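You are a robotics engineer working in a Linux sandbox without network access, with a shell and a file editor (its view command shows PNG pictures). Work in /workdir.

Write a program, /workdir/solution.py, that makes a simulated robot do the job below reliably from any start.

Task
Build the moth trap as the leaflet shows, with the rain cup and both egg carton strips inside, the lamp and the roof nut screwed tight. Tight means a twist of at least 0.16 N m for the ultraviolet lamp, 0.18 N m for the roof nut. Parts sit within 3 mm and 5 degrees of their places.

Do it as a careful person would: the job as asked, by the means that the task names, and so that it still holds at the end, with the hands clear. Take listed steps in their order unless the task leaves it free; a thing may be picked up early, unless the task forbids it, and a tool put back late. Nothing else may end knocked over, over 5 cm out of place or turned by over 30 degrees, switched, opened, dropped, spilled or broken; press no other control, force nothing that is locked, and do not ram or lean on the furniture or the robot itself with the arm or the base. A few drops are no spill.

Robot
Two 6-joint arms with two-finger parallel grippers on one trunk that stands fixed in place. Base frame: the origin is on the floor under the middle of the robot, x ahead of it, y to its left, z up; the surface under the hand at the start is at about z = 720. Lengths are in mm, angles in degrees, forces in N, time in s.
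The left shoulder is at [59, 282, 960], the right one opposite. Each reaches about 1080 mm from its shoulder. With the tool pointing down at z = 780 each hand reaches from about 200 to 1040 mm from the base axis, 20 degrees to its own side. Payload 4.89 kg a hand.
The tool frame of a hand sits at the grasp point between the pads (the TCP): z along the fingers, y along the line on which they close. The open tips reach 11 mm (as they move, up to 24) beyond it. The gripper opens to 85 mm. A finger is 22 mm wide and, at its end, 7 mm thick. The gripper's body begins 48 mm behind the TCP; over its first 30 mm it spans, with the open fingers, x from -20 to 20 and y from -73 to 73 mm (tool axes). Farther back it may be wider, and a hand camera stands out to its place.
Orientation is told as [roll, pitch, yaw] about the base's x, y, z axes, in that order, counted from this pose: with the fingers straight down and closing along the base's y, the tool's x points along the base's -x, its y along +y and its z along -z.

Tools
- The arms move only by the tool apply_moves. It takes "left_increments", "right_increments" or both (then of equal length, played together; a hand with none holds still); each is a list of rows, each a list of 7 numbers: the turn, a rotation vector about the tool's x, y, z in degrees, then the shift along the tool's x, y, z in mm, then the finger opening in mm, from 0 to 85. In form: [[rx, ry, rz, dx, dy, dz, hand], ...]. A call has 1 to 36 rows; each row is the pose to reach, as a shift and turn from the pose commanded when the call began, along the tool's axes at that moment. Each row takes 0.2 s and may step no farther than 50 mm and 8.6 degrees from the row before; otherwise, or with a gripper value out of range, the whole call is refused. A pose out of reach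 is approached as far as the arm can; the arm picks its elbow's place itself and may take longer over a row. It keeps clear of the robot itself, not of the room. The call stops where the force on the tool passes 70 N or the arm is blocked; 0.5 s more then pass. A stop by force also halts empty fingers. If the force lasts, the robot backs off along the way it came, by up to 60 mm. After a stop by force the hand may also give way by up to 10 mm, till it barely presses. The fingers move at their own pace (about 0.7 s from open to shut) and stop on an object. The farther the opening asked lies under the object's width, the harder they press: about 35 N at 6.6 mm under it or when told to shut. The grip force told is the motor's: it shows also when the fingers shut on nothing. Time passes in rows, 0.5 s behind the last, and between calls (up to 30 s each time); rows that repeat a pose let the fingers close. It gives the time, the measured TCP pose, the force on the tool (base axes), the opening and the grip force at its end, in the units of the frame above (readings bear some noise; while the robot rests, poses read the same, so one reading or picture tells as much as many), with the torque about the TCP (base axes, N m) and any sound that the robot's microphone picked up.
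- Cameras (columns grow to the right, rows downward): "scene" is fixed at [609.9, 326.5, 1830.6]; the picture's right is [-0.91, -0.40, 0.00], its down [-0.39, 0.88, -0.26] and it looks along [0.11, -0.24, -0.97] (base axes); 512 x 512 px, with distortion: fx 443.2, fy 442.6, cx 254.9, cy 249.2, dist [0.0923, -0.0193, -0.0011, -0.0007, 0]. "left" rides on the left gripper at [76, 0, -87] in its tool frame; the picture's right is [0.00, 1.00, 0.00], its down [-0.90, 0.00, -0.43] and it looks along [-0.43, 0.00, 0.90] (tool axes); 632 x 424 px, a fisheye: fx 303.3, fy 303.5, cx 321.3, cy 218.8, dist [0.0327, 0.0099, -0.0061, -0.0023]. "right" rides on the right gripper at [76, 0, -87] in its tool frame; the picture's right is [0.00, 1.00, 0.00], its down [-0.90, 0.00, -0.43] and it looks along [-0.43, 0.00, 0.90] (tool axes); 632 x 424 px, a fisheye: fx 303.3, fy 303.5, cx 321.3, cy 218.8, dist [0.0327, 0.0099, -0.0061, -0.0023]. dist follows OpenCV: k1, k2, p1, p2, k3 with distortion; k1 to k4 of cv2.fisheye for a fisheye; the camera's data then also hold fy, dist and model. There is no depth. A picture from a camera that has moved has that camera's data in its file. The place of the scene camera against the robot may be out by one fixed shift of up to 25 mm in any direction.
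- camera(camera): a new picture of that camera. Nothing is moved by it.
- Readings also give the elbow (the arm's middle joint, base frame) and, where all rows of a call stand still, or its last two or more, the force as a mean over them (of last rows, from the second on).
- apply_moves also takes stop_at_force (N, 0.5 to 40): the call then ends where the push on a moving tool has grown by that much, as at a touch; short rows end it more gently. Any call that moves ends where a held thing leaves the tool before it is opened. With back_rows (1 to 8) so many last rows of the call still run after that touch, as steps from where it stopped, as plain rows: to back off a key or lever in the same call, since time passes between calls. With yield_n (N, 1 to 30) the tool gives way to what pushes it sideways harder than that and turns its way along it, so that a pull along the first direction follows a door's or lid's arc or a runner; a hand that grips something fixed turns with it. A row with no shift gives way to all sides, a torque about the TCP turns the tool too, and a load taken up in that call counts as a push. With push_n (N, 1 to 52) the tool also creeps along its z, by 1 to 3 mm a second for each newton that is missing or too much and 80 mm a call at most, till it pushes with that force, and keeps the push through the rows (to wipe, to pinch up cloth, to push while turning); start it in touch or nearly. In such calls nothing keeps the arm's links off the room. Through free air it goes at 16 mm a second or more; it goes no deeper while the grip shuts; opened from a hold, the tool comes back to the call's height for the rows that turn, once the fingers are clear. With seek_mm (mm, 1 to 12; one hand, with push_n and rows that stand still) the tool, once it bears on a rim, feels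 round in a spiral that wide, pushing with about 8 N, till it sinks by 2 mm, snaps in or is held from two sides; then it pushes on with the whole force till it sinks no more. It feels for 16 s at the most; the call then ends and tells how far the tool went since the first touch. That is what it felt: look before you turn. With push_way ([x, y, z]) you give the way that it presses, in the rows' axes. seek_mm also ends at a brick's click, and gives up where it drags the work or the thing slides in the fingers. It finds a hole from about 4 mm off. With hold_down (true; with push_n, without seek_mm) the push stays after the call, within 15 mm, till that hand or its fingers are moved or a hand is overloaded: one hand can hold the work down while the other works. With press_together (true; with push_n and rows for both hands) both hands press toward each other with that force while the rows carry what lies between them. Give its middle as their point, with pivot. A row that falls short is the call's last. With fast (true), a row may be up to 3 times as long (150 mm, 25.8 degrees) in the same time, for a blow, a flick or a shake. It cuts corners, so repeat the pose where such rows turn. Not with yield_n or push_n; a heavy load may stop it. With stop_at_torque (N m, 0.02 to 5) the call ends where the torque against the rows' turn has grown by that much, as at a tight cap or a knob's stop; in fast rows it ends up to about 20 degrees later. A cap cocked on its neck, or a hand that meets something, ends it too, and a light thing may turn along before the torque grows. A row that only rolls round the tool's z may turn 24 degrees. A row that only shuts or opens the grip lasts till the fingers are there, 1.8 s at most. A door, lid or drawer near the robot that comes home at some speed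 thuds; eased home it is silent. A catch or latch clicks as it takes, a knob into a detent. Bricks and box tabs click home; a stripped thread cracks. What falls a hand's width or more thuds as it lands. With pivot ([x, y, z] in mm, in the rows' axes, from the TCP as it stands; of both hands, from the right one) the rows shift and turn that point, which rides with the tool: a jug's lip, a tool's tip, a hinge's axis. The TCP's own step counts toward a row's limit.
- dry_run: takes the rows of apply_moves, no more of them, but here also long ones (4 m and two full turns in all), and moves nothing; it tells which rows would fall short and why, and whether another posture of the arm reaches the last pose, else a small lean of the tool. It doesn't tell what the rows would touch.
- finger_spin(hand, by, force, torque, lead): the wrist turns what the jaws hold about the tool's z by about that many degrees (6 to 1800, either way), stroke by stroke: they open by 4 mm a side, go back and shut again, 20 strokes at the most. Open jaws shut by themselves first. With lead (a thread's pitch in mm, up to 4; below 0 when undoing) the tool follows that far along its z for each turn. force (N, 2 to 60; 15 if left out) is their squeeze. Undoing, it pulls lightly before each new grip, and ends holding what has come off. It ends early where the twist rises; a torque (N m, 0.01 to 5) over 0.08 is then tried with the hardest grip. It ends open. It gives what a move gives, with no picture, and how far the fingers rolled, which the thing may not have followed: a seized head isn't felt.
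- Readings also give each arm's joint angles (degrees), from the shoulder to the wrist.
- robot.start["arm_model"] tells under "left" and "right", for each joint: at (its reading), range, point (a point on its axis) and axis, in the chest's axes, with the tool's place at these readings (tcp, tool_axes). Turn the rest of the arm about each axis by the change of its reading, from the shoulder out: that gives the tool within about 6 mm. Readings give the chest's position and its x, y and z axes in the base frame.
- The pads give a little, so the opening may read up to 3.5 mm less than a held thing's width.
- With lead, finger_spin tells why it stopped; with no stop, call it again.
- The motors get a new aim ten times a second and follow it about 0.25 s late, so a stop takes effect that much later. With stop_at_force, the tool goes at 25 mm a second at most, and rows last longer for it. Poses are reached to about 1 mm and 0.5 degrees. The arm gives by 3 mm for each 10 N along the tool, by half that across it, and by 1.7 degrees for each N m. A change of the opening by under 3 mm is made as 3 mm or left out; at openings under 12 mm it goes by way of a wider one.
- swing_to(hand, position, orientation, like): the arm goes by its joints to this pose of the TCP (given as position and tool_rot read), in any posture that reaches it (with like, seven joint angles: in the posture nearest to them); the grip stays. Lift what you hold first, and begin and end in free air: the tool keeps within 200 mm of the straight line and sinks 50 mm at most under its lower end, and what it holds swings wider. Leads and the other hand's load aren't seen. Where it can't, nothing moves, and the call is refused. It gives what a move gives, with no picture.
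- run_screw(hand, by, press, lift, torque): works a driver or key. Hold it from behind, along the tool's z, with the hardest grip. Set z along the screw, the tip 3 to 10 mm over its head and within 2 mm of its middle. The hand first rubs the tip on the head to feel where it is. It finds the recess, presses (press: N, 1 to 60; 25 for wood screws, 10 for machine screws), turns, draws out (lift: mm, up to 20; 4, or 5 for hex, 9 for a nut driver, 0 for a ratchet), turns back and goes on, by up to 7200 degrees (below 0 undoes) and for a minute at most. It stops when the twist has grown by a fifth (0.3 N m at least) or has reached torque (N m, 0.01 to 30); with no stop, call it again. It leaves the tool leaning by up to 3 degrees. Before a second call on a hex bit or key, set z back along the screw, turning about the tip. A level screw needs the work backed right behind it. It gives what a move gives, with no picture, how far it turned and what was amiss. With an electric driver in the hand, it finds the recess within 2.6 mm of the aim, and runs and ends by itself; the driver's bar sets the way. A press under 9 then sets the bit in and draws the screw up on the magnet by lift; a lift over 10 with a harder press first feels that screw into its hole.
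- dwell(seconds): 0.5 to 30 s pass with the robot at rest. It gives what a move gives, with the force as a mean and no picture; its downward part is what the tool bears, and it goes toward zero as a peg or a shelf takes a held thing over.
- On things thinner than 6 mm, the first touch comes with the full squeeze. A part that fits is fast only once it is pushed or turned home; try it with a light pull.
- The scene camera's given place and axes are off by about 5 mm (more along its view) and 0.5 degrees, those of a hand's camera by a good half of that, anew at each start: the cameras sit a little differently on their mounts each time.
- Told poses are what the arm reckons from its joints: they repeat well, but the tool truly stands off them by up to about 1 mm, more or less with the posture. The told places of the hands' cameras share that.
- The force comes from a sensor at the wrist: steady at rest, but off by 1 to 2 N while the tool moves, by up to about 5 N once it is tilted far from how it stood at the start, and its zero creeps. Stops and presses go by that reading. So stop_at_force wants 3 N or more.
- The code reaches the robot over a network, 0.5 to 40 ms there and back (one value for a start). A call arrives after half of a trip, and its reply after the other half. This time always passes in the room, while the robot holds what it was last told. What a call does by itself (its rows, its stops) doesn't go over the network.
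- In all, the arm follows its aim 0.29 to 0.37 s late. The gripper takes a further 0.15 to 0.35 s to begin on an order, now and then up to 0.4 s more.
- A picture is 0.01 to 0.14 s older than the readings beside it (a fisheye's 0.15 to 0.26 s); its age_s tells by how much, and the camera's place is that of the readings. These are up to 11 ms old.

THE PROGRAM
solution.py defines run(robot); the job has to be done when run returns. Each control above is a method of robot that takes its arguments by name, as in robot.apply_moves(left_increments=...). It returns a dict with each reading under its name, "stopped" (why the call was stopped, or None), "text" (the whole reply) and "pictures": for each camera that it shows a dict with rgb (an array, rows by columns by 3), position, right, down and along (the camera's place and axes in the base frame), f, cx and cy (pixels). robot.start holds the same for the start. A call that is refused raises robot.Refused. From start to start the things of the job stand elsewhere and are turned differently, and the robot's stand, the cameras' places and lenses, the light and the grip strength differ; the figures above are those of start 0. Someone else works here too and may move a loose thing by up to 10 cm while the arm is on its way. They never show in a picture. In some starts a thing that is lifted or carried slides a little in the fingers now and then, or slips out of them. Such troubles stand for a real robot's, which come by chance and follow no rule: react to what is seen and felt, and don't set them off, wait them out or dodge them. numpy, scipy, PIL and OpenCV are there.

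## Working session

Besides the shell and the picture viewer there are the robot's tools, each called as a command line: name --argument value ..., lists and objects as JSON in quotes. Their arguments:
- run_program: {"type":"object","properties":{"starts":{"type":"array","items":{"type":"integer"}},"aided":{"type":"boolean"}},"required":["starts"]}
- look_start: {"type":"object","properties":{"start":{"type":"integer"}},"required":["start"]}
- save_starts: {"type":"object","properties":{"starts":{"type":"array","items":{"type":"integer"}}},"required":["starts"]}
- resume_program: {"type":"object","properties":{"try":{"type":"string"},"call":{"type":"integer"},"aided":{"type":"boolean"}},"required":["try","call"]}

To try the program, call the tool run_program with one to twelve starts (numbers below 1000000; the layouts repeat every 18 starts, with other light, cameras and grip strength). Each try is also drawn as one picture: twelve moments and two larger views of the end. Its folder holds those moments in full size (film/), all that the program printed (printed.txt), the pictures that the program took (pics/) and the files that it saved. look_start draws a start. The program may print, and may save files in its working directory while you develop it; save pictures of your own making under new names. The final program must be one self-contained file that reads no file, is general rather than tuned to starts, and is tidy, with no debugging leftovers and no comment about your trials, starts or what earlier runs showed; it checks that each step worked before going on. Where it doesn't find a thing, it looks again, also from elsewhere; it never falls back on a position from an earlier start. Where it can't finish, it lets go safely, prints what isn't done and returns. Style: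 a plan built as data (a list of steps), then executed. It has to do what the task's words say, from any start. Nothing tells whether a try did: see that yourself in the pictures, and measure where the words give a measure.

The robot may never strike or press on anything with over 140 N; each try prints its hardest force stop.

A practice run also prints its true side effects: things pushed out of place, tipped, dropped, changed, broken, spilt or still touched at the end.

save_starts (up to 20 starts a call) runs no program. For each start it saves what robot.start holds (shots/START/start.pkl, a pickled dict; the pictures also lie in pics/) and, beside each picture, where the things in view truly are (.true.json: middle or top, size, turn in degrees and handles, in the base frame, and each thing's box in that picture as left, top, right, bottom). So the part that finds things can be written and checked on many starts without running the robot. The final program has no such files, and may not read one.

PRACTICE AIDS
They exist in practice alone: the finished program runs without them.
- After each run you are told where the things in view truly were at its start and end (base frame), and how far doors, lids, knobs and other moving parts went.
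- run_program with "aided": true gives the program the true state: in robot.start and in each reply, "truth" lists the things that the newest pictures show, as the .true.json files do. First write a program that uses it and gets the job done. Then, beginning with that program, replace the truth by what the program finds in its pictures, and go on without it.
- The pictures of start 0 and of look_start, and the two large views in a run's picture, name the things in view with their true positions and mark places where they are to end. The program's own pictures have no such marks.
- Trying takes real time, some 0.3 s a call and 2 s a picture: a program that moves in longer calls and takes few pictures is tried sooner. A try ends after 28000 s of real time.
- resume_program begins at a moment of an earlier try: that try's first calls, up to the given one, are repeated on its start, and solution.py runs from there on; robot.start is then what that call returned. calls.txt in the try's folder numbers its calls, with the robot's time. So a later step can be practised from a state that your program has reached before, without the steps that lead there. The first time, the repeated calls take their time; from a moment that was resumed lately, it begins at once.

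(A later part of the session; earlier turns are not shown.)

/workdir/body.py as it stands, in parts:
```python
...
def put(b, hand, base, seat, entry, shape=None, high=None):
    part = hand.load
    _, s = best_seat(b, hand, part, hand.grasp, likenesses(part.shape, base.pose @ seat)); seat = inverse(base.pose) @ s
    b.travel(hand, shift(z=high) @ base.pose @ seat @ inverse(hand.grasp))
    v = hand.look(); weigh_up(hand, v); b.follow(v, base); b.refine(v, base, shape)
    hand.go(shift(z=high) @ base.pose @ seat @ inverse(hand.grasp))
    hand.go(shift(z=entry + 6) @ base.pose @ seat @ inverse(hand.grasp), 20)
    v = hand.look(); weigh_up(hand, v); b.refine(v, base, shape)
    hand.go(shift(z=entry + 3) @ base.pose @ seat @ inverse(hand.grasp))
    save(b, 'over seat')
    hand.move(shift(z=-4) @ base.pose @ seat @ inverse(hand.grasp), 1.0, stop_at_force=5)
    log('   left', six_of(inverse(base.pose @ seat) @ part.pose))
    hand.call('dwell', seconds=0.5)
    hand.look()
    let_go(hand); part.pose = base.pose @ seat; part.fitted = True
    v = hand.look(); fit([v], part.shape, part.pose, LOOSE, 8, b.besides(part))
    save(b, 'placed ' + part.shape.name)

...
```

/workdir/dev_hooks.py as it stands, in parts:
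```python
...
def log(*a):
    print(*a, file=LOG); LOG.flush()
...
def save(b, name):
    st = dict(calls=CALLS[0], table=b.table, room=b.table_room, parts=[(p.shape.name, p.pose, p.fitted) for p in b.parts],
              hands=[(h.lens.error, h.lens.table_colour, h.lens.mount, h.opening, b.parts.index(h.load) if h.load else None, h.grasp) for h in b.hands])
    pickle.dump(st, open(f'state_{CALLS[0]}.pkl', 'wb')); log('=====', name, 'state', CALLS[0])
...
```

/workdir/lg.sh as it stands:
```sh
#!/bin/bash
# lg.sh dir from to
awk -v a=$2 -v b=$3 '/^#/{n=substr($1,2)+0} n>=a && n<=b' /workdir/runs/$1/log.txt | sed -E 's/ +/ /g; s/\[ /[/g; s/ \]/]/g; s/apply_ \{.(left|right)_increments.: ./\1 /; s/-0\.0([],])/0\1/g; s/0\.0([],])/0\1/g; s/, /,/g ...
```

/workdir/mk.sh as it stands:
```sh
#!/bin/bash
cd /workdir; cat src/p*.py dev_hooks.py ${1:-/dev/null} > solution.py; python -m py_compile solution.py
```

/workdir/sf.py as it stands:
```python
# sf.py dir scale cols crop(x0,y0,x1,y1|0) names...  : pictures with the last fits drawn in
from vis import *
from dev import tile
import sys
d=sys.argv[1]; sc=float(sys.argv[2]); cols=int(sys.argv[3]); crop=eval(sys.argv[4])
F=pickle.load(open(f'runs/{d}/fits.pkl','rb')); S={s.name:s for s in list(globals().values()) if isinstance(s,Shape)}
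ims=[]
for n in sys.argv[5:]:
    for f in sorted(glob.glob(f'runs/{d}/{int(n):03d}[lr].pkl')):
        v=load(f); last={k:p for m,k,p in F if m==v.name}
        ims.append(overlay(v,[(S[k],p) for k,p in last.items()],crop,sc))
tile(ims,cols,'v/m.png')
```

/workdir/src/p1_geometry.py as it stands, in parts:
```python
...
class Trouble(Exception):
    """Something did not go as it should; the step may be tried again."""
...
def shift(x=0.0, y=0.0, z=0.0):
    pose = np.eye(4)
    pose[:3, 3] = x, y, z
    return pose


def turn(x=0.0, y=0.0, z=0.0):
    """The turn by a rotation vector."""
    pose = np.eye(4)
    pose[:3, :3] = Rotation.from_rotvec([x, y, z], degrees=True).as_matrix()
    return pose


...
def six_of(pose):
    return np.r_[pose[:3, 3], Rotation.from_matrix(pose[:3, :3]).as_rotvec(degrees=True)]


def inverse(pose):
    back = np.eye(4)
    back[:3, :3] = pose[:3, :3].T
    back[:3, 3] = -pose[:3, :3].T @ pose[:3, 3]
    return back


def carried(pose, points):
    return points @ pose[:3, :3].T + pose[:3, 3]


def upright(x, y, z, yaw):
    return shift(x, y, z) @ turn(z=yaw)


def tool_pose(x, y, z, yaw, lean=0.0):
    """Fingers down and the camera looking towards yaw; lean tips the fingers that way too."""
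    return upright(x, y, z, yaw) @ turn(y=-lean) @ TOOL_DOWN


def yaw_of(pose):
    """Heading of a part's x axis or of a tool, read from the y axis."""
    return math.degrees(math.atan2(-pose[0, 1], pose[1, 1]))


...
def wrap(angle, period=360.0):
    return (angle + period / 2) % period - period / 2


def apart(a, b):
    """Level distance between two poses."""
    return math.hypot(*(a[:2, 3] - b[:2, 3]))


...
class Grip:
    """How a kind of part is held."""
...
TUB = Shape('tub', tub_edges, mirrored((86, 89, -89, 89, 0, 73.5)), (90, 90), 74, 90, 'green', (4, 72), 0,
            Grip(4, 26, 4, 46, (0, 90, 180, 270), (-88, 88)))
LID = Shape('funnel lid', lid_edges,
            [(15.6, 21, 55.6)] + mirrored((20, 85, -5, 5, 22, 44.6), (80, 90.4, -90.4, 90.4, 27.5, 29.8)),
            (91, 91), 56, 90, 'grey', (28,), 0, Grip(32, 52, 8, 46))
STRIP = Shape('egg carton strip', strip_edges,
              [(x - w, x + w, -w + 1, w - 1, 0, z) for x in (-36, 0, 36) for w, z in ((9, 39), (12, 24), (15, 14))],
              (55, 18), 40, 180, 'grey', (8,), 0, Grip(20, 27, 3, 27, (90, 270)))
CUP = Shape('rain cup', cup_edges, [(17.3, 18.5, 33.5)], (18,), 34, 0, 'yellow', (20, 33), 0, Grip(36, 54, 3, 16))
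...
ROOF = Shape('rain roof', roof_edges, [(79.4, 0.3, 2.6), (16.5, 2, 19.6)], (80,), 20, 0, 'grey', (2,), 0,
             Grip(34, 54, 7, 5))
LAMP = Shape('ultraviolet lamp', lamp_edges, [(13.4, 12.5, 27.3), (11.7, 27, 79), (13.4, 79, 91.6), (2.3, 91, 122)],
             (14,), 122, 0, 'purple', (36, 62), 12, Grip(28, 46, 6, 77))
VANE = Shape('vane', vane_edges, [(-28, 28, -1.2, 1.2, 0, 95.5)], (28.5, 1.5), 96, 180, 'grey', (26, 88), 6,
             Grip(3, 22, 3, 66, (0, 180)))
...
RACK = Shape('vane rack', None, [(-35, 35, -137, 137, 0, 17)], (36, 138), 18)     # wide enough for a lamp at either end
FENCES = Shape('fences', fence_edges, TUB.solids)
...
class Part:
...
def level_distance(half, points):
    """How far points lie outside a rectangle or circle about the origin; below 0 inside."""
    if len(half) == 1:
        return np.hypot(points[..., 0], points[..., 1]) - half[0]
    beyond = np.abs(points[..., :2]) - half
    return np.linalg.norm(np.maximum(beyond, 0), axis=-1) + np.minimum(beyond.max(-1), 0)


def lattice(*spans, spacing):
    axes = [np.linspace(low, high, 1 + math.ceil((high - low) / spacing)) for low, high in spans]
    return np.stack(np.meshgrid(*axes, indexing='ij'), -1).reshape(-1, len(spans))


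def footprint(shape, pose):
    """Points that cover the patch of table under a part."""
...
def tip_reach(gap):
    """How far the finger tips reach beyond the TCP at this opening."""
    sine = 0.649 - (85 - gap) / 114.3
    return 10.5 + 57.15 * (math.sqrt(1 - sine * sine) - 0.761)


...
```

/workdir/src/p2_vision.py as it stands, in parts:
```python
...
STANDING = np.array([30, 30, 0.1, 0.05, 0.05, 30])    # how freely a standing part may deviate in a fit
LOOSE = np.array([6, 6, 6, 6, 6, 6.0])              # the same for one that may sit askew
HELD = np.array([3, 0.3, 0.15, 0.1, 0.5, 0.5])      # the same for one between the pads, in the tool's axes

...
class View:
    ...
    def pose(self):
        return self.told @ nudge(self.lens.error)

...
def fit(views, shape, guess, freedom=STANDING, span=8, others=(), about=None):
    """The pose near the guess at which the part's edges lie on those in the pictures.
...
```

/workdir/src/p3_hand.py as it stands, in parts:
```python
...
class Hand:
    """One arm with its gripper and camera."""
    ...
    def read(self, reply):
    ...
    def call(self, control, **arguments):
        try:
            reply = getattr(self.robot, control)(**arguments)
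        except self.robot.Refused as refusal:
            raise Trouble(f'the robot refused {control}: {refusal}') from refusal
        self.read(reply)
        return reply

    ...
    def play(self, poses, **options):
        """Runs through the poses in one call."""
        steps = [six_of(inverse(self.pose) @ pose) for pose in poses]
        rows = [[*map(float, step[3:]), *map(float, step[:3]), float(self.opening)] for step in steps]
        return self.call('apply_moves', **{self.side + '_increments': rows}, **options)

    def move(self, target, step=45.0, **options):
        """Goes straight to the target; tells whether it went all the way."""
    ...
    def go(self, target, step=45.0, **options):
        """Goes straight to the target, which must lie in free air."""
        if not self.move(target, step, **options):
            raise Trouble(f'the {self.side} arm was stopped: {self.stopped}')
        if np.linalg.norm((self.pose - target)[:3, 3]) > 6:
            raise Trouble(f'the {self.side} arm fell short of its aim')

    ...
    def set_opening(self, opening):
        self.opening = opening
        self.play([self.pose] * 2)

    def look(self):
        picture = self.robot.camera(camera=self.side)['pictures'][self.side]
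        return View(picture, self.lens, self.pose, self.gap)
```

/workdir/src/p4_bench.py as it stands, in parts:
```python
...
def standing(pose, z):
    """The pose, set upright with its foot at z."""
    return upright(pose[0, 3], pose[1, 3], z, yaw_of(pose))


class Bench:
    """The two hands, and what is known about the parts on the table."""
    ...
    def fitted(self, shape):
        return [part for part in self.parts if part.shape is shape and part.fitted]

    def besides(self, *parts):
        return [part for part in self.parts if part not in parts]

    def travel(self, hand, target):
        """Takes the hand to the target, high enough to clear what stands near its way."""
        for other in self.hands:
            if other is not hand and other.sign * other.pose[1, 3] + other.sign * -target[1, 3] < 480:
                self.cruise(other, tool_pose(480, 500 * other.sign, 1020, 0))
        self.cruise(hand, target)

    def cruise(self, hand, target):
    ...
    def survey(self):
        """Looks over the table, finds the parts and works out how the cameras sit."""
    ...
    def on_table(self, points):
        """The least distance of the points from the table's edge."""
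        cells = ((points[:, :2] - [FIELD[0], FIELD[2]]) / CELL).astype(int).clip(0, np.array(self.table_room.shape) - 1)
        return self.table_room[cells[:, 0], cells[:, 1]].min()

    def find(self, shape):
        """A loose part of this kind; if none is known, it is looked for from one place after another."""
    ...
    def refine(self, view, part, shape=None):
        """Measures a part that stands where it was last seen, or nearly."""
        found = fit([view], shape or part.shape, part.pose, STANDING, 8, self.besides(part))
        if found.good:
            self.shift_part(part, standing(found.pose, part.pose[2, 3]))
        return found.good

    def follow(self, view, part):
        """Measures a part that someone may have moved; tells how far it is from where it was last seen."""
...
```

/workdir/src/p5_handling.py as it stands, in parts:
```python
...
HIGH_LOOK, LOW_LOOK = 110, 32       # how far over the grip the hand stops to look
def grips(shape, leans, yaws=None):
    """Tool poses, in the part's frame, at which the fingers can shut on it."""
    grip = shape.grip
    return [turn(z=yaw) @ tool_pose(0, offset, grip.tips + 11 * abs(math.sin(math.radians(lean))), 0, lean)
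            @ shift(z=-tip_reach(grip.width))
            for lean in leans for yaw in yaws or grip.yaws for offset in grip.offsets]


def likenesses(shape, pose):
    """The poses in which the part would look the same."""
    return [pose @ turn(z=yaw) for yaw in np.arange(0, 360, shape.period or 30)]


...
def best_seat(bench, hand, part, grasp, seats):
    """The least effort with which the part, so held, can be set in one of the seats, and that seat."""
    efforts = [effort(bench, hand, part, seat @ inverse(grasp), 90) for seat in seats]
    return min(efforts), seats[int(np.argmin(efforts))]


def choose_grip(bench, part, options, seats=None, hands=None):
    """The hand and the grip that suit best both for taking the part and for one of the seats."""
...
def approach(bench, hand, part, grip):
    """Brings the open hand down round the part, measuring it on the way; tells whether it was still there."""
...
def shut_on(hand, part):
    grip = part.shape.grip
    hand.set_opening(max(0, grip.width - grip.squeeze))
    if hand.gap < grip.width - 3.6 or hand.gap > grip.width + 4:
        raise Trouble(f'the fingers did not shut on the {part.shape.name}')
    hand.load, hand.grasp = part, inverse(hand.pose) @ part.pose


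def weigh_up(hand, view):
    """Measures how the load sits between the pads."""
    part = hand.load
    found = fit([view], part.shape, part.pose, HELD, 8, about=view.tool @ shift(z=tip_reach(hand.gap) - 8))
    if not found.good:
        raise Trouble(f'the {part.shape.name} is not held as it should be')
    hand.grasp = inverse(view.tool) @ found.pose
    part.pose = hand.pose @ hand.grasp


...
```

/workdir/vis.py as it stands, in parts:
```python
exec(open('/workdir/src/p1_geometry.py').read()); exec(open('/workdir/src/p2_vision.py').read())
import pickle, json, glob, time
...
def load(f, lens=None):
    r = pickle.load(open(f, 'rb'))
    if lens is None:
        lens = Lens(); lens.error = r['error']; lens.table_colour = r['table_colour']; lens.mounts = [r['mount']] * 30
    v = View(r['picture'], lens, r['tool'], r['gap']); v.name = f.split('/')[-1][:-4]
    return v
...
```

View /workdir/v/m.png

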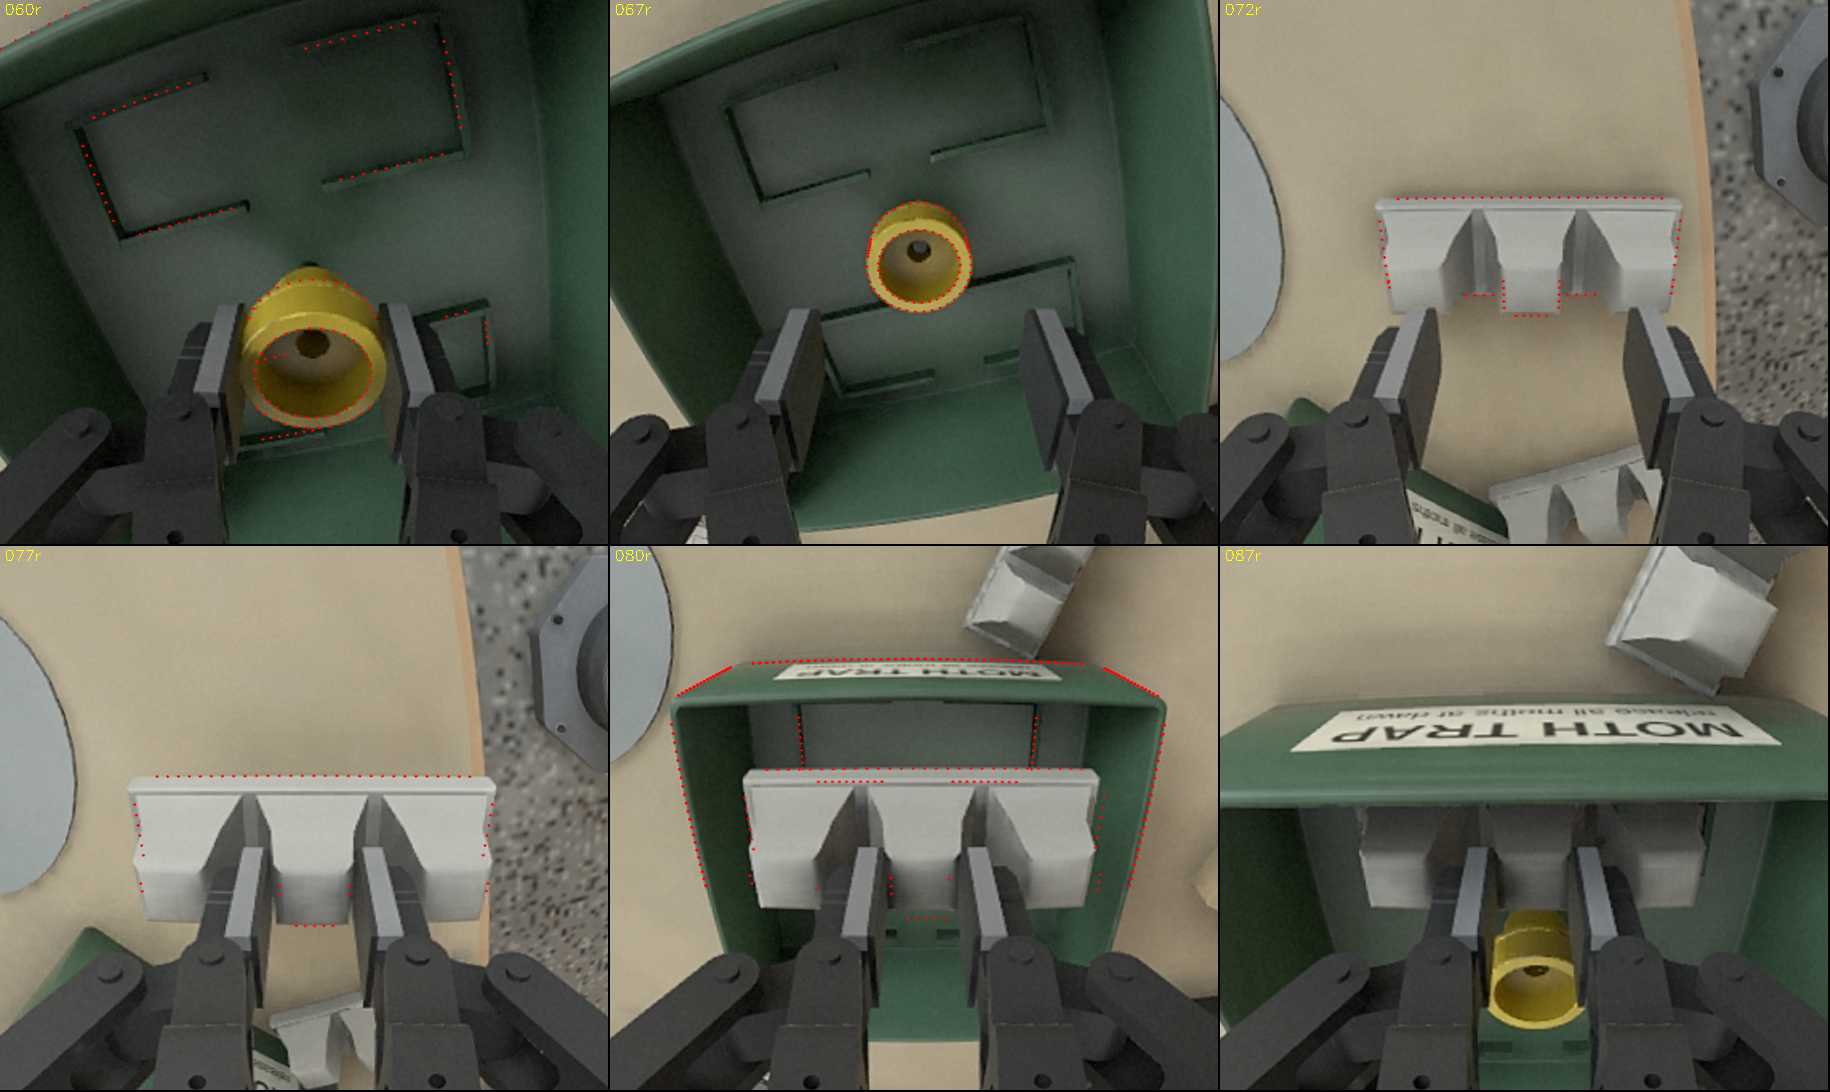

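```bash
cd /workdir && cat > x1.py <<'E'

def run(robot):
    h = Hand(robot, 'right'); h.opening = 17
    p0 = h.pose
    for k in range(3): h.call('dwell', seconds=4)
    for step in (10, 25, 45, 45):
        h.move(shift(0, -90, 0) @ p0 @ turn(z=30), step); h.move(p0, step)
    h.set_opening(0)
    for step in (45, 45, 45):
        h.move(shift(0, -90, 0) @ p0 @ turn(z=30), step); h.move(p0, step)
    h.move(shift(z=-50) @ p0, 2, stop_at_force=4); h.set_opening(27)
E
./mk.sh x1.py; sed -n 74,80p runs/008_start2/calls.txt | cut -c1-200
```

```text
74 135.4 s apply_moves
75 137.6 s apply_moves
76 139.5 s apply_moves
77 139.5 s camera
78 140.8 s apply_moves
79 142.9 s apply_moves
80 142.9 s camera
```

resume_program --try "008_start2" --call 76

```text
start 2: the program ran to its end; ended at 187 s after 20 calls; force stops 0; side effects: none; picture: runs/009_start2/film.png
truly, at the start (base frame, mm): moth trap tub middle [838.0, 19.0, 757.0], turned 126.0 degrees; egg carton strip middle [639.0, -27.0, 740.0], turned 11.0 degrees; egg carton strip middle [643.0, -173.0, 740.0], turned 168.0 degrees; rain cup middle [631.0, -355.0, 737.0], turned -146.0 degrees; funnel lid middle [864.0, 323.0, 748.0], turned 31.0 degrees; vane middle [654.0, 368.0, 774.0], turned -80.0 degrees; vane middle [661.0, 327.0, 774.0], turned -80.0 degrees; vane middle [668.0, 285.0, 774.0], turned -80.0 degrees; vane middle [676.0, 244.0, 774.0], turned -80.0 degrees; rain roof middle [816.0, -221.0, 730.0], turned 179.0 degrees; ultraviolet lamp middle [684.0, 193.0, 793.0], turned -80.0 degrees; roof nut middle [929.0, -291.0, 728.0], turned 171.0 degrees; vane rack middle [669.0, 279.0, 732.0], turned -80.0 degrees
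truly, at the end (base frame, mm): moth trap tub middle [791.0, 9.0, 757.0], turned 126.0 degrees; egg carton strip middle [636.0, -29.0, 740.0], turned 11.0 degrees; egg carton strip middle [642.0, -173.0, 740.0], turned 168.0 degrees; rain cup middle [791.0, 8.0, 741.0], turned -114.0 degrees; funnel lid middle [864.0, 323.0, 748.0], turned 31.0 degrees; vane middle [654.0, 368.0, 774.0], turned -80.0 degrees; vane middle [661.0, 327.0, 774.0], turned -80.0 degrees; vane middle [668.0, 285.0, 774.0], turned -80.0 degrees; vane middle [676.0, 244.0, 774.0], turned -80.0 degrees; rain roof middle [816.0, -221.0, 730.0], turned 179.0 degrees; ultraviolet lamp middle [684.0, 193.0, 793.0], turned -80.0 degrees; roof nut middle [929.0, -291.0, 728.0], turned 171.0 degrees; vane rack middle [669.0, 279.0, 732.0], turned -80.0 degrees
```

```bash
cd /workdir && ./lg.sh 009_start2 0 110 | sed -E 's/\[[^]]*\].\}//; s/rot\[[^]]*\]//'; cat runs/009_start2/printed.txt; ls runs/009_start2
```

```text
#1 t144 dwell {'seconds': 4} -> p[642.3 -170.7 815.8]  F[0.4 0.3 -0.2] T[-0.05 0.07 -0.01] gap23.2 gf19.5 
#2 t148 dwell {'seconds': 4} -> p[642.3 -170.7 815.8]  F[0.6 0.2 -0.6] T[-0.02 0.1 -0.01] gap23.2 gf19.0 
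#3 t153 dwell {'seconds': 4} -> p[642.2 -170.7 815.8]  F[0.5 0.3 -0.6] T[-0.03 0.07 -0.01] gap23.2 gf19.4 
#4 t156 right 11r  -> p[643.2 -260.8 815.7]  F[0.4 1. 0.6] T[-0.13 0.07 0.01] gap19.6 gf8.6 
#5 t159 right 11r  -> p[641.8 -170.8 815.6]  F[0.6 -0.5 0.3] T[0.08 0.07 0.01] gap19.6 gf8.4 
#6 t160 right 5r  -> p[643. -260.9 815.9]  F[0.4 0.8 0.5] T[-0.11 0.06 -0.01] gap19.6 gf9.0 
#7 t162 right 5r  -> p[641.4 -169.9 816.3]  F[0.4 0. 0.] T[0.02 0.07 0.01] gap19.6 gf8.3 
#8 t164 right 5r  -> p[643.2 -261.1 816.1]  F[0.2 0.4 0.4] T[-0.06 0.03 0.] gap19.6 gf8.6 
#9 t165 right 5r  -> p[642.1 -170.6 815.2]  F[0.3 -0.6 -0.2] T[0.09 0.04 0.] gap19.6 gf8.6 
#10 t167 right 5r  -> p[642.2 -260.7 816.9]  F[0.3 0.8 0.] T[-0.1 0.04 -0.01] gap19.6 gf8.5 
#11 t169 right 5r  -> p[642.2 -170.6 815.6]  F[0.6 0.2 -0.2] T[-0.02 0.08 0.02] gap19.6 gf8.9 
#12 t170 right 2r  -> p[642.2 -170.7 815.6]  F[0.2 -0.2 -0.4] T[0.03 0.02 0.02] gap19.6 gf33.1 
#13 t172 right 5r  -> p[642.1 -260.9 815.5]  F[0.4 0.9 -0.1] T[-0.11 0.09 0.] gap19.6 gf32.7 
#14 t174 right 5r  -> p[642.6 -170.6 816.4]  F[0.5 -0.2 -0.2] T[0.04 0.06 -0.01] gap19.6 gf32.5 
#15 t175 right 5r  -> p[642.6 -261.1 815.8]  F[0.4 0.5 0.] T[-0.07 0.08 0.01] gap19.6 gf33.2 
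#16 t177 right 5r  -> p[642.4 -170.5 814.8]  F[0. -0.3 0.] T[0.05 -0.01 0.] gap19.6 gf32.6 
#17 t179 right 5r  -> p[642. -260.2 816.4]  F[0.8 0.7 0.2] T[-0.08 0.13 0.] gap19.6 gf32.5 
#18 t180 right 5r  -> p[642.9 -170.7 816.]  F[0.7 -0.1 0.] T[0.03 0.1 0.] gap19.6 gf32.8 
#19 t185 right 27r [0.4,0.1,0,0,0.2,50.2,0]','stop_at_force': 4} -> p[642.5 -171.1 778.6]  F[0.6 0.3 1.1] T[-0.02 0.05 0.01] gap19.6 gf32.9 stopped in row 22 (right hand): the force on the tool changed by as much a
#20 t187 right 2r  -> p[642.5 -171.1 778.6]  F[0.6 -0.5 0.5] T[0.09 0.08 0.01] gap27.2 gf0.1 
calls.txt
film
film.png
log.txt
printed.txt
solution.py
```

```bash
cd /workdir && python sf.py 008_start2 2.2 3 '(220,180,420,360)' 54 60 64
```

```text
(no output)
```

View /workdir/v/m.png

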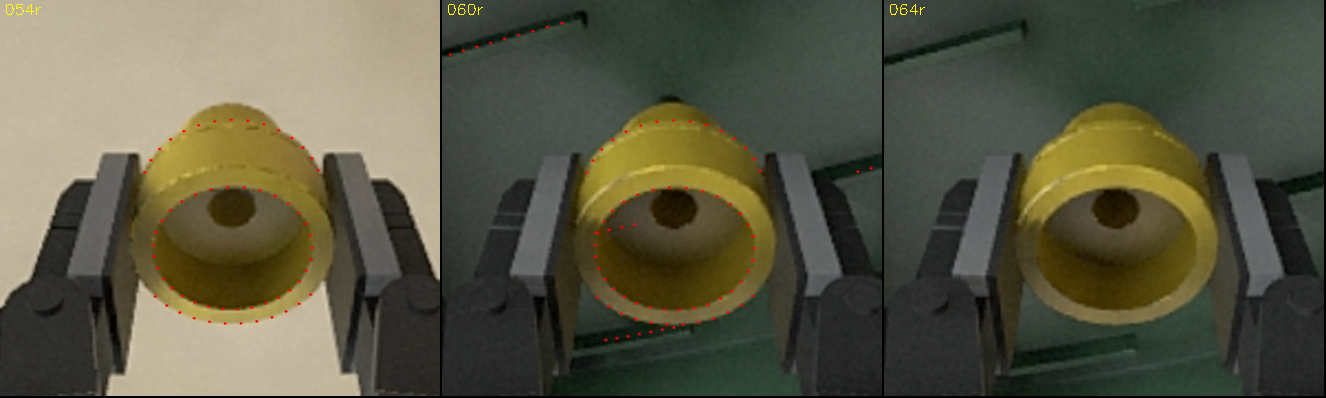

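```bash
cd /workdir && python - <<'E'
g=open('src/p1_geometry.py').read()
g=g.replace("Grip(20, 27, 3, 27, (90, 270))","Grip(23, 26, 23, 27, (90, 270))")
open('src/p1_geometry.py','w').write(g)
v=open('src/p2_vision.py').read()
v=v.replace("HELD = np.array([3, 0.3, 0.15, 0.1, 0.5, 0.5])      # the same for one between the pads, in the tool's axes",
"HELD = np.array([3, 0.3, 0.15, 0.1, 0.3, 0.3])      # the same for one between the pads, in the tool's axes\nSLID = np.array([4, 0.3, 8, 0.1, 5, 0.3])           # and for one that may have slid there")
open('src/p2_vision.py','w').write(v)
b=open('src/p4_bench.py').read()
b=b.replace("""            if other is not hand and other.sign * other.pose[1, 3] + other.sign * -target[1, 3] < 480:
                self.cruise(other, tool_pose(480, 500 * other.sign, 1020, 0))""","""            home = tool_pose(480, 500 * other.sign, 1020, 0)
            if other is not hand and other.sign * (other.pose[1, 3] - target[1, 3]) < 480 and apart(other.pose, home) > 20:
                self.cruise(other, home)""")
open('src/p4_bench.py','w').write(b)
h=open('src/p5_handling.py').read()
a=h.index("def weigh_up")
h=h[:a]+'''def check_load(hand, view):
    """Measures how the load sits between the pads, where it may have slid."""
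    part, pads = hand.load, view.tool @ shift(z=tip_reach(hand.gap) - 8)
    found = fit([view], part.shape, part.pose, HELD, 5, about=pads)
    slid = max((fit([view], part.shape, shift(z=-drop) @ part.pose, SLID, 8, about=pads) for drop in (0, 5, 10, 15)),
               key=lambda f: f.count)
    change = six_of(inverse(found.pose) @ slid.pose)
    if slid.count >= found.count and (np.linalg.norm(change[:3]) > 2 or np.linalg.norm(change[3:]) > 2):
        found = slid
    if not found.good:
        raise Trouble(f'the {part.shape.name} is not held as it should be')
    hand.grasp = inverse(view.tool) @ found.pose
    part.pose = hand.pose @ hand.grasp


def let_go(hand):
    part, hand.load = hand.load, None
    hand.set_opening(part.shape.grip.opening)
    hand.go(shift(z=LOW_LOOK + 10) @ hand.pose, 12)


def take(bench, part, options, seats=None, hands=None):
    """Shuts a hand on the part and gives that hand; None if no grip suits."""
    for _ in range(4):
        choice = choose_grip(bench, part, options, seats, hands)
        if not choice:
            return None
        hand, grip = choice
        if approach(bench, hand, part, grip):
            shut_on(hand, part)
            return hand
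    raise Trouble(f'the {part.shape.name} does not keep still')


def lift(hand, height):
    hand.go(shift(z=height) @ hand.pose, 5, stop_at_force=45)
    check_load(hand, hand.look())


def hold_at(hand, pose, step=20.0):
    """Brings the load to this pose."""
    hand.go(pose @ inverse(hand.grasp), step)


def free_spot(bench, part, keep_clear):
    """The nearest clear spot of the table on which the part is within easy reach."""
    obstacles = bench.besides(part) + keep_clear
    spots = [upright(x, y, bench.table, yaw_of(part.pose)) for x, y in lattice((580, 920), (-520, 600), spacing=15)]
    side = np.sign(part.pose[1, 3] - 100)
    shoulder = next(hand.shoulder for hand in bench.hands if hand.sign == side)
    for spot in sorted(spots, key=lambda s: apart(s, part.pose)):
        patch = footprint(part.shape, spot)
        if math.hypot(*(spot[:2, 3] - shoulder[:2])) < 865 and bench.on_table(patch) > 20 and all(
                level_distance(o.shape.half, carried(inverse(o.pose), patch)).min() > 22 + 0.3 * o.shape.height
                for o in obstacles):
            return spot
    raise Trouble(f'there is no room for the {part.shape.name}')


def set_aside(bench, part, keep_clear=()):
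    """Moves a loose part to a clear spot within easy reach."""
    options = grips(part.shape, (0, -8, 8, -16, 16, -24, 24))
    hand = take(bench, part, options, likenesses(part.shape, free_spot(bench, part, list(keep_clear))))
    if not hand:
        raise Trouble(f'the {part.shape.name} cannot be gripped')
    spot = free_spot(bench, part, list(keep_clear))
    spot = best_seat(bench, hand, part, hand.grasp, likenesses(part.shape, spot))[1]
    lift(hand, 20)
    bench.travel(hand, shift(z=20) @ spot @ inverse(hand.grasp))
    check_load(hand, hand.look())
    hand.move(shift(z=-2) @ spot @ inverse(hand.grasp), 1.5, stop_at_force=4)
    part.pose = standing(part.pose, bench.table)
    let_go(hand)
    bench.follow(hand.look(), part)
'''
open('src/p5_handling.py','w').write(h)
E
cat > src/p6_job.py <<'E'


# ---------------------------------------------------------------- the steps of the job

WORK_REACH = {'left': 835, 'right': 868}    # how far from each shoulder the trap may stand


def workable(bench, pose):
    return all(math.hypot(*(pose[:2, 3] - hand.shoulder[:2])) <= WORK_REACH[hand.side] for hand in bench.hands)


def swept(tub, goal):
    """The tub at stations along its way to the goal."""
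    way, swing = (goal - tub.pose)[:3, 3], wrap(yaw_of(goal) - yaw_of(tub.pose))
    return [Part(TUB, shift(*(share * way)) @ tub.pose @ turn(z=share * swing)) for share in (0.25, 0.5, 0.75, 1)]


def building_spot(bench, tub):
    """Where both hands can work on the trap, with the least to be cleared away; and what that is."""
    others = bench.besides(tub)
    patches = [footprint(part.shape, part.pose) for part in others]
    points, firsts = np.vstack(patches), np.cumsum([0] + [len(patch) for patch in patches[:-1]])
    penalty = np.array([{RACK: 1e6, VANE: 1e6, LAMP: 1e6, LID: 300, ROOF: 140}.get(part.shape, 100) for part in others])
    least, best = 1e6, None
    for x, y, swing in lattice((700, 820), (-100, 140), (-45, 45), spacing=15):
        goal = upright(x, y, bench.table, yaw_of(tub.pose) + swing)
        if not workable(bench, shift(z=0) @ goal @ shift()) or bench.on_table(footprint(TUB, goal)) < 15:
            continue
        distances = [level_distance(TUB.half, carried(inverse(station.pose), points)) for station in swept(tub, goal)]
        room = np.minimum.reduceat(np.min(distances, axis=0), firsts)
        final_room = np.minimum.reduceat(distances[-1], firsts)
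        blocked = (room < 6) | (final_room < 14)
        cost = penalty @ blocked + 0.15 * apart(goal, tub.pose) + 0.25 * abs(swing) - min(40, final_room[~blocked].min())
        if cost < least:
            least, best = cost, (goal, [part for part, block in zip(others, blocked) if block])
    if not best:
        raise Trouble('there is no room for the tub within reach')
    return best


def draw_tub_near(bench):
    tub = bench.find(TUB)
    if not workable(bench, shift(-4) @ tub.pose):
        goal, in_the_way = building_spot(bench, tub)
        for part in in_the_way:
            set_aside(bench, part, swept(tub, goal))
        hand = take(bench, tub, grips(TUB, (0,)), [goal])
        if not hand:
            raise Trouble('the tub cannot be gripped')
        goal, in_the_way = building_spot(bench, tub)
        hand.go(goal @ inverse(hand.grasp), 5, stop_at_force=20)
        tub.pose = standing(tub.pose, bench.table)
        let_go(hand)
    hand = bench.hands[1]
    hand.opening = 85
    views = []
    for yaw in (-20, 60):
        bench.travel(hand, tool_pose(*tub.pose[:2, 3], bench.table + 150, yaw))
        views.append(hand.look())
        bench.follow(views[-1], tub)
    ways = [fit(views, FENCES, tub.pose @ turn(z=yaw), STANDING * [0.01, 0.01, 1, 1, 1, 0.01], 2.5) for yaw in (0, 90)]
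    tub.pose = tub.pose @ turn(z=90 * (ways[1].support > ways[0].support))
    tub.fitted = True


@dataclass
class Seat:
    """A place in the trap."""
    shape: Shape                # the kind of part that goes there
    base: Shape                 # the part that takes it
    pose: np.ndarray            # in that part's frame
    entry: float                # how far over this pose the two first meet
    view_from: float            # how far over it the base is seen well


def bring(bench, seat):
    """Fetches a part for the seat and holds it just over it; gives the hand and the pose that it is to end in."""
    base, part = bench.fitted(seat.base)[0], bench.find(seat.shape)
    options = grips(seat.shape, (0, -8, 8, -16, 16) if seat.shape in (CUP, LID, ROOF) else (0,))
    hand = take(bench, part, options, likenesses(seat.shape, base.pose @ seat.pose))
    if not hand:
        set_aside(bench, part)
        hand = take(bench, part, options, likenesses(seat.shape, base.pose @ seat.pose))
    lift(hand, 30)
    place = inverse(base.pose) @ best_seat(bench, hand, part, hand.grasp, likenesses(seat.shape, base.pose @ seat.pose))[1]
    bench.travel(hand, shift(z=seat.view_from) @ base.pose @ place @ inverse(hand.grasp))
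    view = hand.look()
    check_load(hand, view)
    bench.follow(view, base)
    hold_at(hand, shift(z=seat.view_from) @ base.pose @ place)
    hold_at(hand, shift(z=seat.entry + 8) @ base.pose @ place)
    view = hand.look()
    check_load(hand, view)
    bench.refine(view, base)
    for height in (5, 2.5):
        hold_at(hand, shift(z=seat.entry + height) @ base.pose @ place)
    return hand, base.pose @ place


def lower(hand, home, force=10):
    hand.move(shift(z=-3) @ home @ inverse(hand.grasp), 1.0, stop_at_force=force)
    log('   left', six_of(inverse(home) @ hand.load.pose))
    return hand.load.pose[2, 3] - home[2, 3]


def put_in(bench, seat):
    hand, home = bring(bench, seat)
    part = hand.load
    save(bench, 'over seat')
    if lower(hand, home) > 2:
        hand.play([hand.pose] * 3, push_n=10, seek_mm=4)
        log('   left', six_of(inverse(home) @ hand.load.pose))
    hand.look()
    let_go(hand)
    part.pose, part.fitted = home, True
    fit([hand.look()], part.shape, part.pose, LOOSE, 8, bench.besides(part))
    save(bench, 'placed ' + part.shape.name)
E
cat > x1.py <<'E'

def run(robot):
    b = Bench(robot); b.survey(); save(b, 'surveyed')
    log([h.lens.error for h in b.hands], b.table)
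    draw_tub_near(b); save(b, 'tub')
    for seat in (Seat(CUP, TUB, shift(z=4), 16, 90), Seat(STRIP, TUB, shift(0, 50, 4), 6, 90), Seat(STRIP, TUB, shift(0, -50, 4), 6, 90), Seat(LID, TUB, shift(z=47), 27, 80)):
        put_in(b, seat)
    hand, home = bring(b, Seat(LAMP, LID, shift(z=44), 12, 50)); save(b, 'lamp over')
    lower(hand, home); hand.look(); save(b, 'lamp down')
E
./mk.sh x1.py
```

```text
(no output)
```

run_program --starts '[3,7]'

```text
start 3: the program crashed; ended at 103 s after 51 calls; force stops 0; side effects: trap cup is still touched; picture: runs/010_start3/film.png
truly, at the start (base frame, mm): moth trap tub middle [893.0, -29.0, 757.0], turned 21.0 degrees; egg carton strip middle [738.0, -120.0, 740.0], turned -85.0 degrees; egg carton strip middle [744.0, -420.0, 740.0], turned 132.0 degrees; rain cup middle [880.0, -449.0, 737.0], turned 152.0 degrees; funnel lid middle [896.0, 374.0, 748.0], turned -67.0 degrees; vane middle [694.0, 369.0, 774.0], turned -87.0 degrees; vane middle [696.0, 327.0, 774.0], turned -87.0 degrees; vane middle [698.0, 285.0, 774.0], turned -87.0 degrees; vane middle [701.0, 243.0, 774.0], turned -87.0 degrees; rain roof middle [925.0, -283.0, 730.0], turned -179.0 degrees; ultraviolet lamp middle [704.0, 191.0, 793.0], turned -87.0 degrees; roof nut middle [804.0, -219.0, 728.0], turned -125.0 degrees; vane rack middle [699.0, 279.0, 732.0], turned -87.0 degrees
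truly, at the end (base frame, mm): moth trap tub middle [793.0, 34.0, 757.0], turned 66.0 degrees; egg carton strip middle [738.0, -120.0, 740.0], turned -85.0 degrees; egg carton strip middle [744.0, -420.0, 740.0], turned 132.0 degrees; rain cup middle [880.0, -449.0, 737.0], turned 152.0 degrees; funnel lid middle [896.0, 374.0, 748.0], turned -67.0 degrees; vane middle [694.0, 369.0, 774.0], turned -87.0 degrees; vane middle [696.0, 327.0, 774.0], turned -87.0 degrees; vane middle [698.0, 285.0, 774.0], turned -87.0 degrees; vane middle [701.0, 243.0, 774.0], turned -87.0 degrees; rain roof middle [925.0, -283.0, 730.0], turned -179.0 degrees; ultraviolet lamp middle [704.0, 191.0, 793.0], turned -87.0 degrees; roof nut middle [804.0, -219.0, 728.0], turned -125.0 degrees; vane rack middle [699.0, 279.0, 732.0], turned -87.0 degrees
Traceback (most recent call last):
  File "solution.py", line 717, in call
    reply = getattr(self.robot, control)(**arguments)
Refused: 45 is not a number from 0.5 to 40

The above exception was the direct cause of the following exception:

Traceback (most recent call last):
  File "solution.py", line 1253, in run
    put_in(b, seat)
    ~~~~~~^^^^^^^^^
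  File "solution.py", line 1185, in put_in
    hand, home = bring(bench, seat)
                 ~~~~~^^^^^^^^^^^^^
  File "solution.py", line 1162, in bring
    lift(hand, 30)
    ~~~~^^^^^^^^^^
  File "solution.py", line 1040, in lift
    hand.go(shift(z=height) @ hand.pose, 5, stop_at_force=45)
    ~~~~~~~^^^^^^^^^^^^^^^^^^^^^^^^^^^^^^^^^^^^^^^^^^^^^^^^^^
  File "solution.py", line 777, in go
    if not self.move(target, step, **options):
           ~~~~~~~~~^^^^^^^^^^^^^^^^^^^^^^^^^
  File "solution.py", line 770, in move
    self.play((poses + [target])[:MOST_ROWS], **options)
    ~~~~~~~~~^^^^^^^^^^^^^^^^^^^^^^^^^^^^^^^^^^^^^^^^^^^
  File "solution.py", line 764, in play
    return self.call('apply_moves', **{self.side + '_increments': rows}, **options)
           ~~~~~~~~~^^^^^^^^^^^^^^^^^^^^^^^^^^^^^^^^^^^^^^^^^^^^^^^^^^^^^^^^^^^^^^^
  File "solution.py", line 1208, in _logged
    r = _call(self, control, **kw)
  File "solution.py", line 719, in call
    raise Trouble(f'the robot refused {control}: {refusal}') from refusal
<run_path>.Trouble: the robot refused apply_moves: 45 is not a number from 0.5 to 40

start 7: the program crashed; ended at 110 s after 52 calls; force stops 0; side effects: trap cup is still touched; picture: runs/010_start7/film.png
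truly, at the start (base frame, mm): moth trap tub middle [901.0, 98.0, 757.0], turned -151.0 degrees; egg carton strip middle [935.0, -345.0, 740.0], turned -88.0 degrees; egg carton strip middle [696.0, -82.0, 740.0], turned 109.0 degrees; rain cup middle [732.0, -357.0, 737.0], turned 0.0 degrees; funnel lid middle [944.0, 412.0, 748.0], turned 73.0 degrees; vane middle [726.0, 455.0, 774.0], turned -84.0 degrees; vane middle [730.0, 413.0, 774.0], turned -84.0 degrees; vane middle [735.0, 371.0, 774.0], turned -84.0 degrees; vane middle [740.0, 330.0, 774.0], turned -84.0 degrees; rain roof middle [845.0, -129.0, 730.0], turned -89.0 degrees; ultraviolet lamp middle [746.0, 278.0, 793.0], turned -84.0 degrees; roof nut middle [837.0, -263.0, 728.0], turned 13.0 degrees; vane rack middle [736.0, 365.0, 732.0], turned -84.0 degrees
truly, at the end (base frame, mm): moth trap tub middle [744.0, 109.0, 757.0], turned 179.0 degrees; egg carton strip middle [935.0, -345.0, 740.0], turned -88.0 degrees; egg carton strip middle [696.0, -82.0, 740.0], turned 109.0 degrees; rain cup middle [732.0, -357.0, 737.0], turned 1.0 degrees; funnel lid middle [944.0, 412.0, 748.0], turned 73.0 degrees; vane middle [726.0, 455.0, 774.0], turned -84.0 degrees; vane middle [730.0, 413.0, 774.0], turned -84.0 degrees; vane middle [735.0, 371.0, 774.0], turned -84.0 degrees; vane middle [740.0, 330.0, 774.0], turned -84.0 degrees; rain roof middle [845.0, -129.0, 730.0], turned -89.0 degrees; ultraviolet lamp middle [746.0, 278.0, 793.0], turned -84.0 degrees; roof nut middle [837.0, -263.0, 728.0], turned 13.0 degrees; vane rack middle [736.0, 365.0, 732.0], turned -84.0 degrees
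Traceback (most recent call last):
  File "solution.py", line 717, in call
    reply = getattr(self.robot, control)(**arguments)
Refused: 45 is not a number from 0.5 to 40

The above exception was the direct cause of the following exception:

Traceback (most recent call last):
  File "solution.py", line 1253, in run
    put_in(b, seat)
    ~~~~~~^^^^^^^^^
  File "solution.py", line 1185, in put_in
    hand, home = bring(bench, seat)
                 ~~~~~^^^^^^^^^^^^^
  File "solution.py", line 1162, in bring
    lift(hand, 30)
    ~~~~^^^^^^^^^^
  File "solution.py", line 1040, in lift
    hand.go(shift(z=height) @ hand.pose, 5, stop_at_force=45)
    ~~~~~~~^^^^^^^^^^^^^^^^^^^^^^^^^^^^^^^^^^^^^^^^^^^^^^^^^^
  File "solution.py", line 777, in go
    if not self.move(target, step, **options):
           ~~~~~~~~~^^^^^^^^^^^^^^^^^^^^^^^^^
  File "solution.py", line 770, in move
    self.play((poses + [target])[:MOST_ROWS], **options)
    ~~~~~~~~~^^^^^^^^^^^^^^^^^^^^^^^^^^^^^^^^^^^^^^^^^^^
  File "solution.py", line 764, in play
    return self.call('apply_moves', **{self.side + '_increments': rows}, **options)
           ~~~~~~~~~^^^^^^^^^^^^^^^^^^^^^^^^^^^^^^^^^^^^^^^^^^^^^^^^^^^^^^^^^^^^^^^
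  File "solution.py", line 1208, in _logged
    r = _call(self, control, **kw)
  File "solution.py", line 719, in call
    raise Trouble(f'the robot refused {control}: {refusal}') from refusal
<run_path>.Trouble: the robot refused apply_moves: 45 is not a number from 0.5 to 40
```

```bash
cd /workdir && sed -i 's/stop_at_force=45/stop_at_force=40/' src/p5_handling.py && cat > dev_tail.py <<'E'

_run = run
def run(robot):
    import traceback
    try: _run(robot)
    except Exception: log(traceback.format_exc()); print('CRASH', traceback.format_exc()[-300:])
E
sed -i 's#${1:-/dev/null}#${1:-/dev/null} dev_tail.py#' mk.sh && ./mk.sh x1.py
```

```text
(no output)
```

run_program --starts '[3,7]'

```text
start 3: the program ran to its end; ended at 148 s after 80 calls; force stops 0; side effects: trap carton is still touched; picture: runs/011_start3/film.png
truly, at the start (base frame, mm): moth trap tub middle [893.0, -29.0, 757.0], turned 21.0 degrees; egg carton strip middle [738.0, -120.0, 740.0], turned -85.0 degrees; egg carton strip middle [744.0, -420.0, 740.0], turned 132.0 degrees; rain cup middle [880.0, -449.0, 737.0], turned 152.0 degrees; funnel lid middle [896.0, 374.0, 748.0], turned -67.0 degrees; vane middle [694.0, 369.0, 774.0], turned -87.0 degrees; vane middle [696.0, 327.0, 774.0], turned -87.0 degrees; vane middle [698.0, 285.0, 774.0], turned -87.0 degrees; vane middle [701.0, 243.0, 774.0], turned -87.0 degrees; rain roof middle [925.0, -283.0, 730.0], turned -179.0 degrees; ultraviolet lamp middle [704.0, 191.0, 793.0], turned -87.0 degrees; roof nut middle [804.0, -219.0, 728.0], turned -125.0 degrees; vane rack middle [699.0, 279.0, 732.0], turned -87.0 degrees
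truly, at the end (base frame, mm): moth trap tub middle [792.0, 33.0, 757.0], turned 66.0 degrees; egg carton strip middle [745.0, 54.0, 832.0], turned -114.0 degrees; egg carton strip middle [744.0, -420.0, 740.0], turned 132.0 degrees; rain cup middle [792.0, 33.0, 741.0], turned -172.0 degrees; funnel lid middle [896.0, 374.0, 748.0], turned -67.0 degrees; vane middle [694.0, 369.0, 774.0], turned -87.0 degrees; vane middle [696.0, 327.0, 774.0], turned -87.0 degrees; vane middle [698.0, 285.0, 774.0], turned -87.0 degrees; vane middle [701.0, 243.0, 774.0], turned -87.0 degrees; rain roof middle [925.0, -283.0, 730.0], turned -179.0 degrees; ultraviolet lamp middle [704.0, 191.0, 793.0], turned -87.0 degrees; roof nut middle [804.0, -219.0, 728.0], turned -125.0 degrees; vane rack middle [699.0, 279.0, 732.0], turned -87.0 degrees; leaflet middle [1188.0, 23.0, 853.0], turned -105.0 degrees
CRASH ch, seat)
                 ~~~~~^^^^^^^^^^^^^
  File "solution.py", line 1167, in bring
    bench.follow(view, base)
    ~~~~~~~~~~~~^^^^^^^^^^^^
  File "solution.py", line 928, in follow
    raise Trouble(f'the {part.shape.name} is not where it was')
<run_path>.Trouble: the tub is not where it was

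start 7: the program ran to its end; ended at 292 s after 156 calls; force stops 0; side effects: none; picture: runs/011_start7/film.png
truly, at the start (base frame, mm): moth trap tub middle [901.0, 98.0, 757.0], turned -151.0 degrees; egg carton strip middle [935.0, -345.0, 740.0], turned -88.0 degrees; egg carton strip middle [696.0, -82.0, 740.0], turned 109.0 degrees; rain cup middle [732.0, -357.0, 737.0], turned 0.0 degrees; funnel lid middle [944.0, 412.0, 748.0], turned 73.0 degrees; vane middle [726.0, 455.0, 774.0], turned -84.0 degrees; vane middle [730.0, 413.0, 774.0], turned -84.0 degrees; vane middle [735.0, 371.0, 774.0], turned -84.0 degrees; vane middle [740.0, 330.0, 774.0], turned -84.0 degrees; rain roof middle [845.0, -129.0, 730.0], turned -89.0 degrees; ultraviolet lamp middle [746.0, 278.0, 793.0], turned -84.0 degrees; roof nut middle [837.0, -263.0, 728.0], turned 13.0 degrees; vane rack middle [736.0, 365.0, 732.0], turned -84.0 degrees
truly, at the end (base frame, mm): moth trap tub middle [739.0, 104.0, 757.0], turned 179.0 degrees; egg carton strip middle [737.0, 49.0, 748.0], turned 0.0 degrees; egg carton strip middle [732.0, 154.0, 748.0], turned -1.0 degrees; rain cup middle [739.0, 105.0, 741.0], turned 30.0 degrees; funnel lid middle [739.0, 104.0, 796.0], turned 89.0 degrees; vane middle [726.0, 455.0, 774.0], turned -84.0 degrees; vane middle [730.0, 413.0, 774.0], turned -84.0 degrees; vane middle [735.0, 371.0, 774.0], turned -84.0 degrees; vane middle [740.0, 330.0, 774.0], turned -84.0 degrees; rain roof middle [845.0, -129.0, 730.0], turned -89.0 degrees; ultraviolet lamp middle [745.0, 279.0, 793.0], turned -79.0 degrees; roof nut middle [837.0, -263.0, 728.0], turned 13.0 degrees; vane rack middle [736.0, 365.0, 732.0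], turned -84.0 degrees
CRASH ^^^^^^^^^^^^^^^^^^^^^^^^^^^^^^^^^^^^^^^^^^
  File "solution.py", line 778, in go
    raise Trouble(f'the {self.side} arm was stopped: {self.stopped}')
<run_path>.Trouble: the left arm was stopped: stopped in row 7 (left hand): the held thing left the tool; the commanded pose is now the measured one
```

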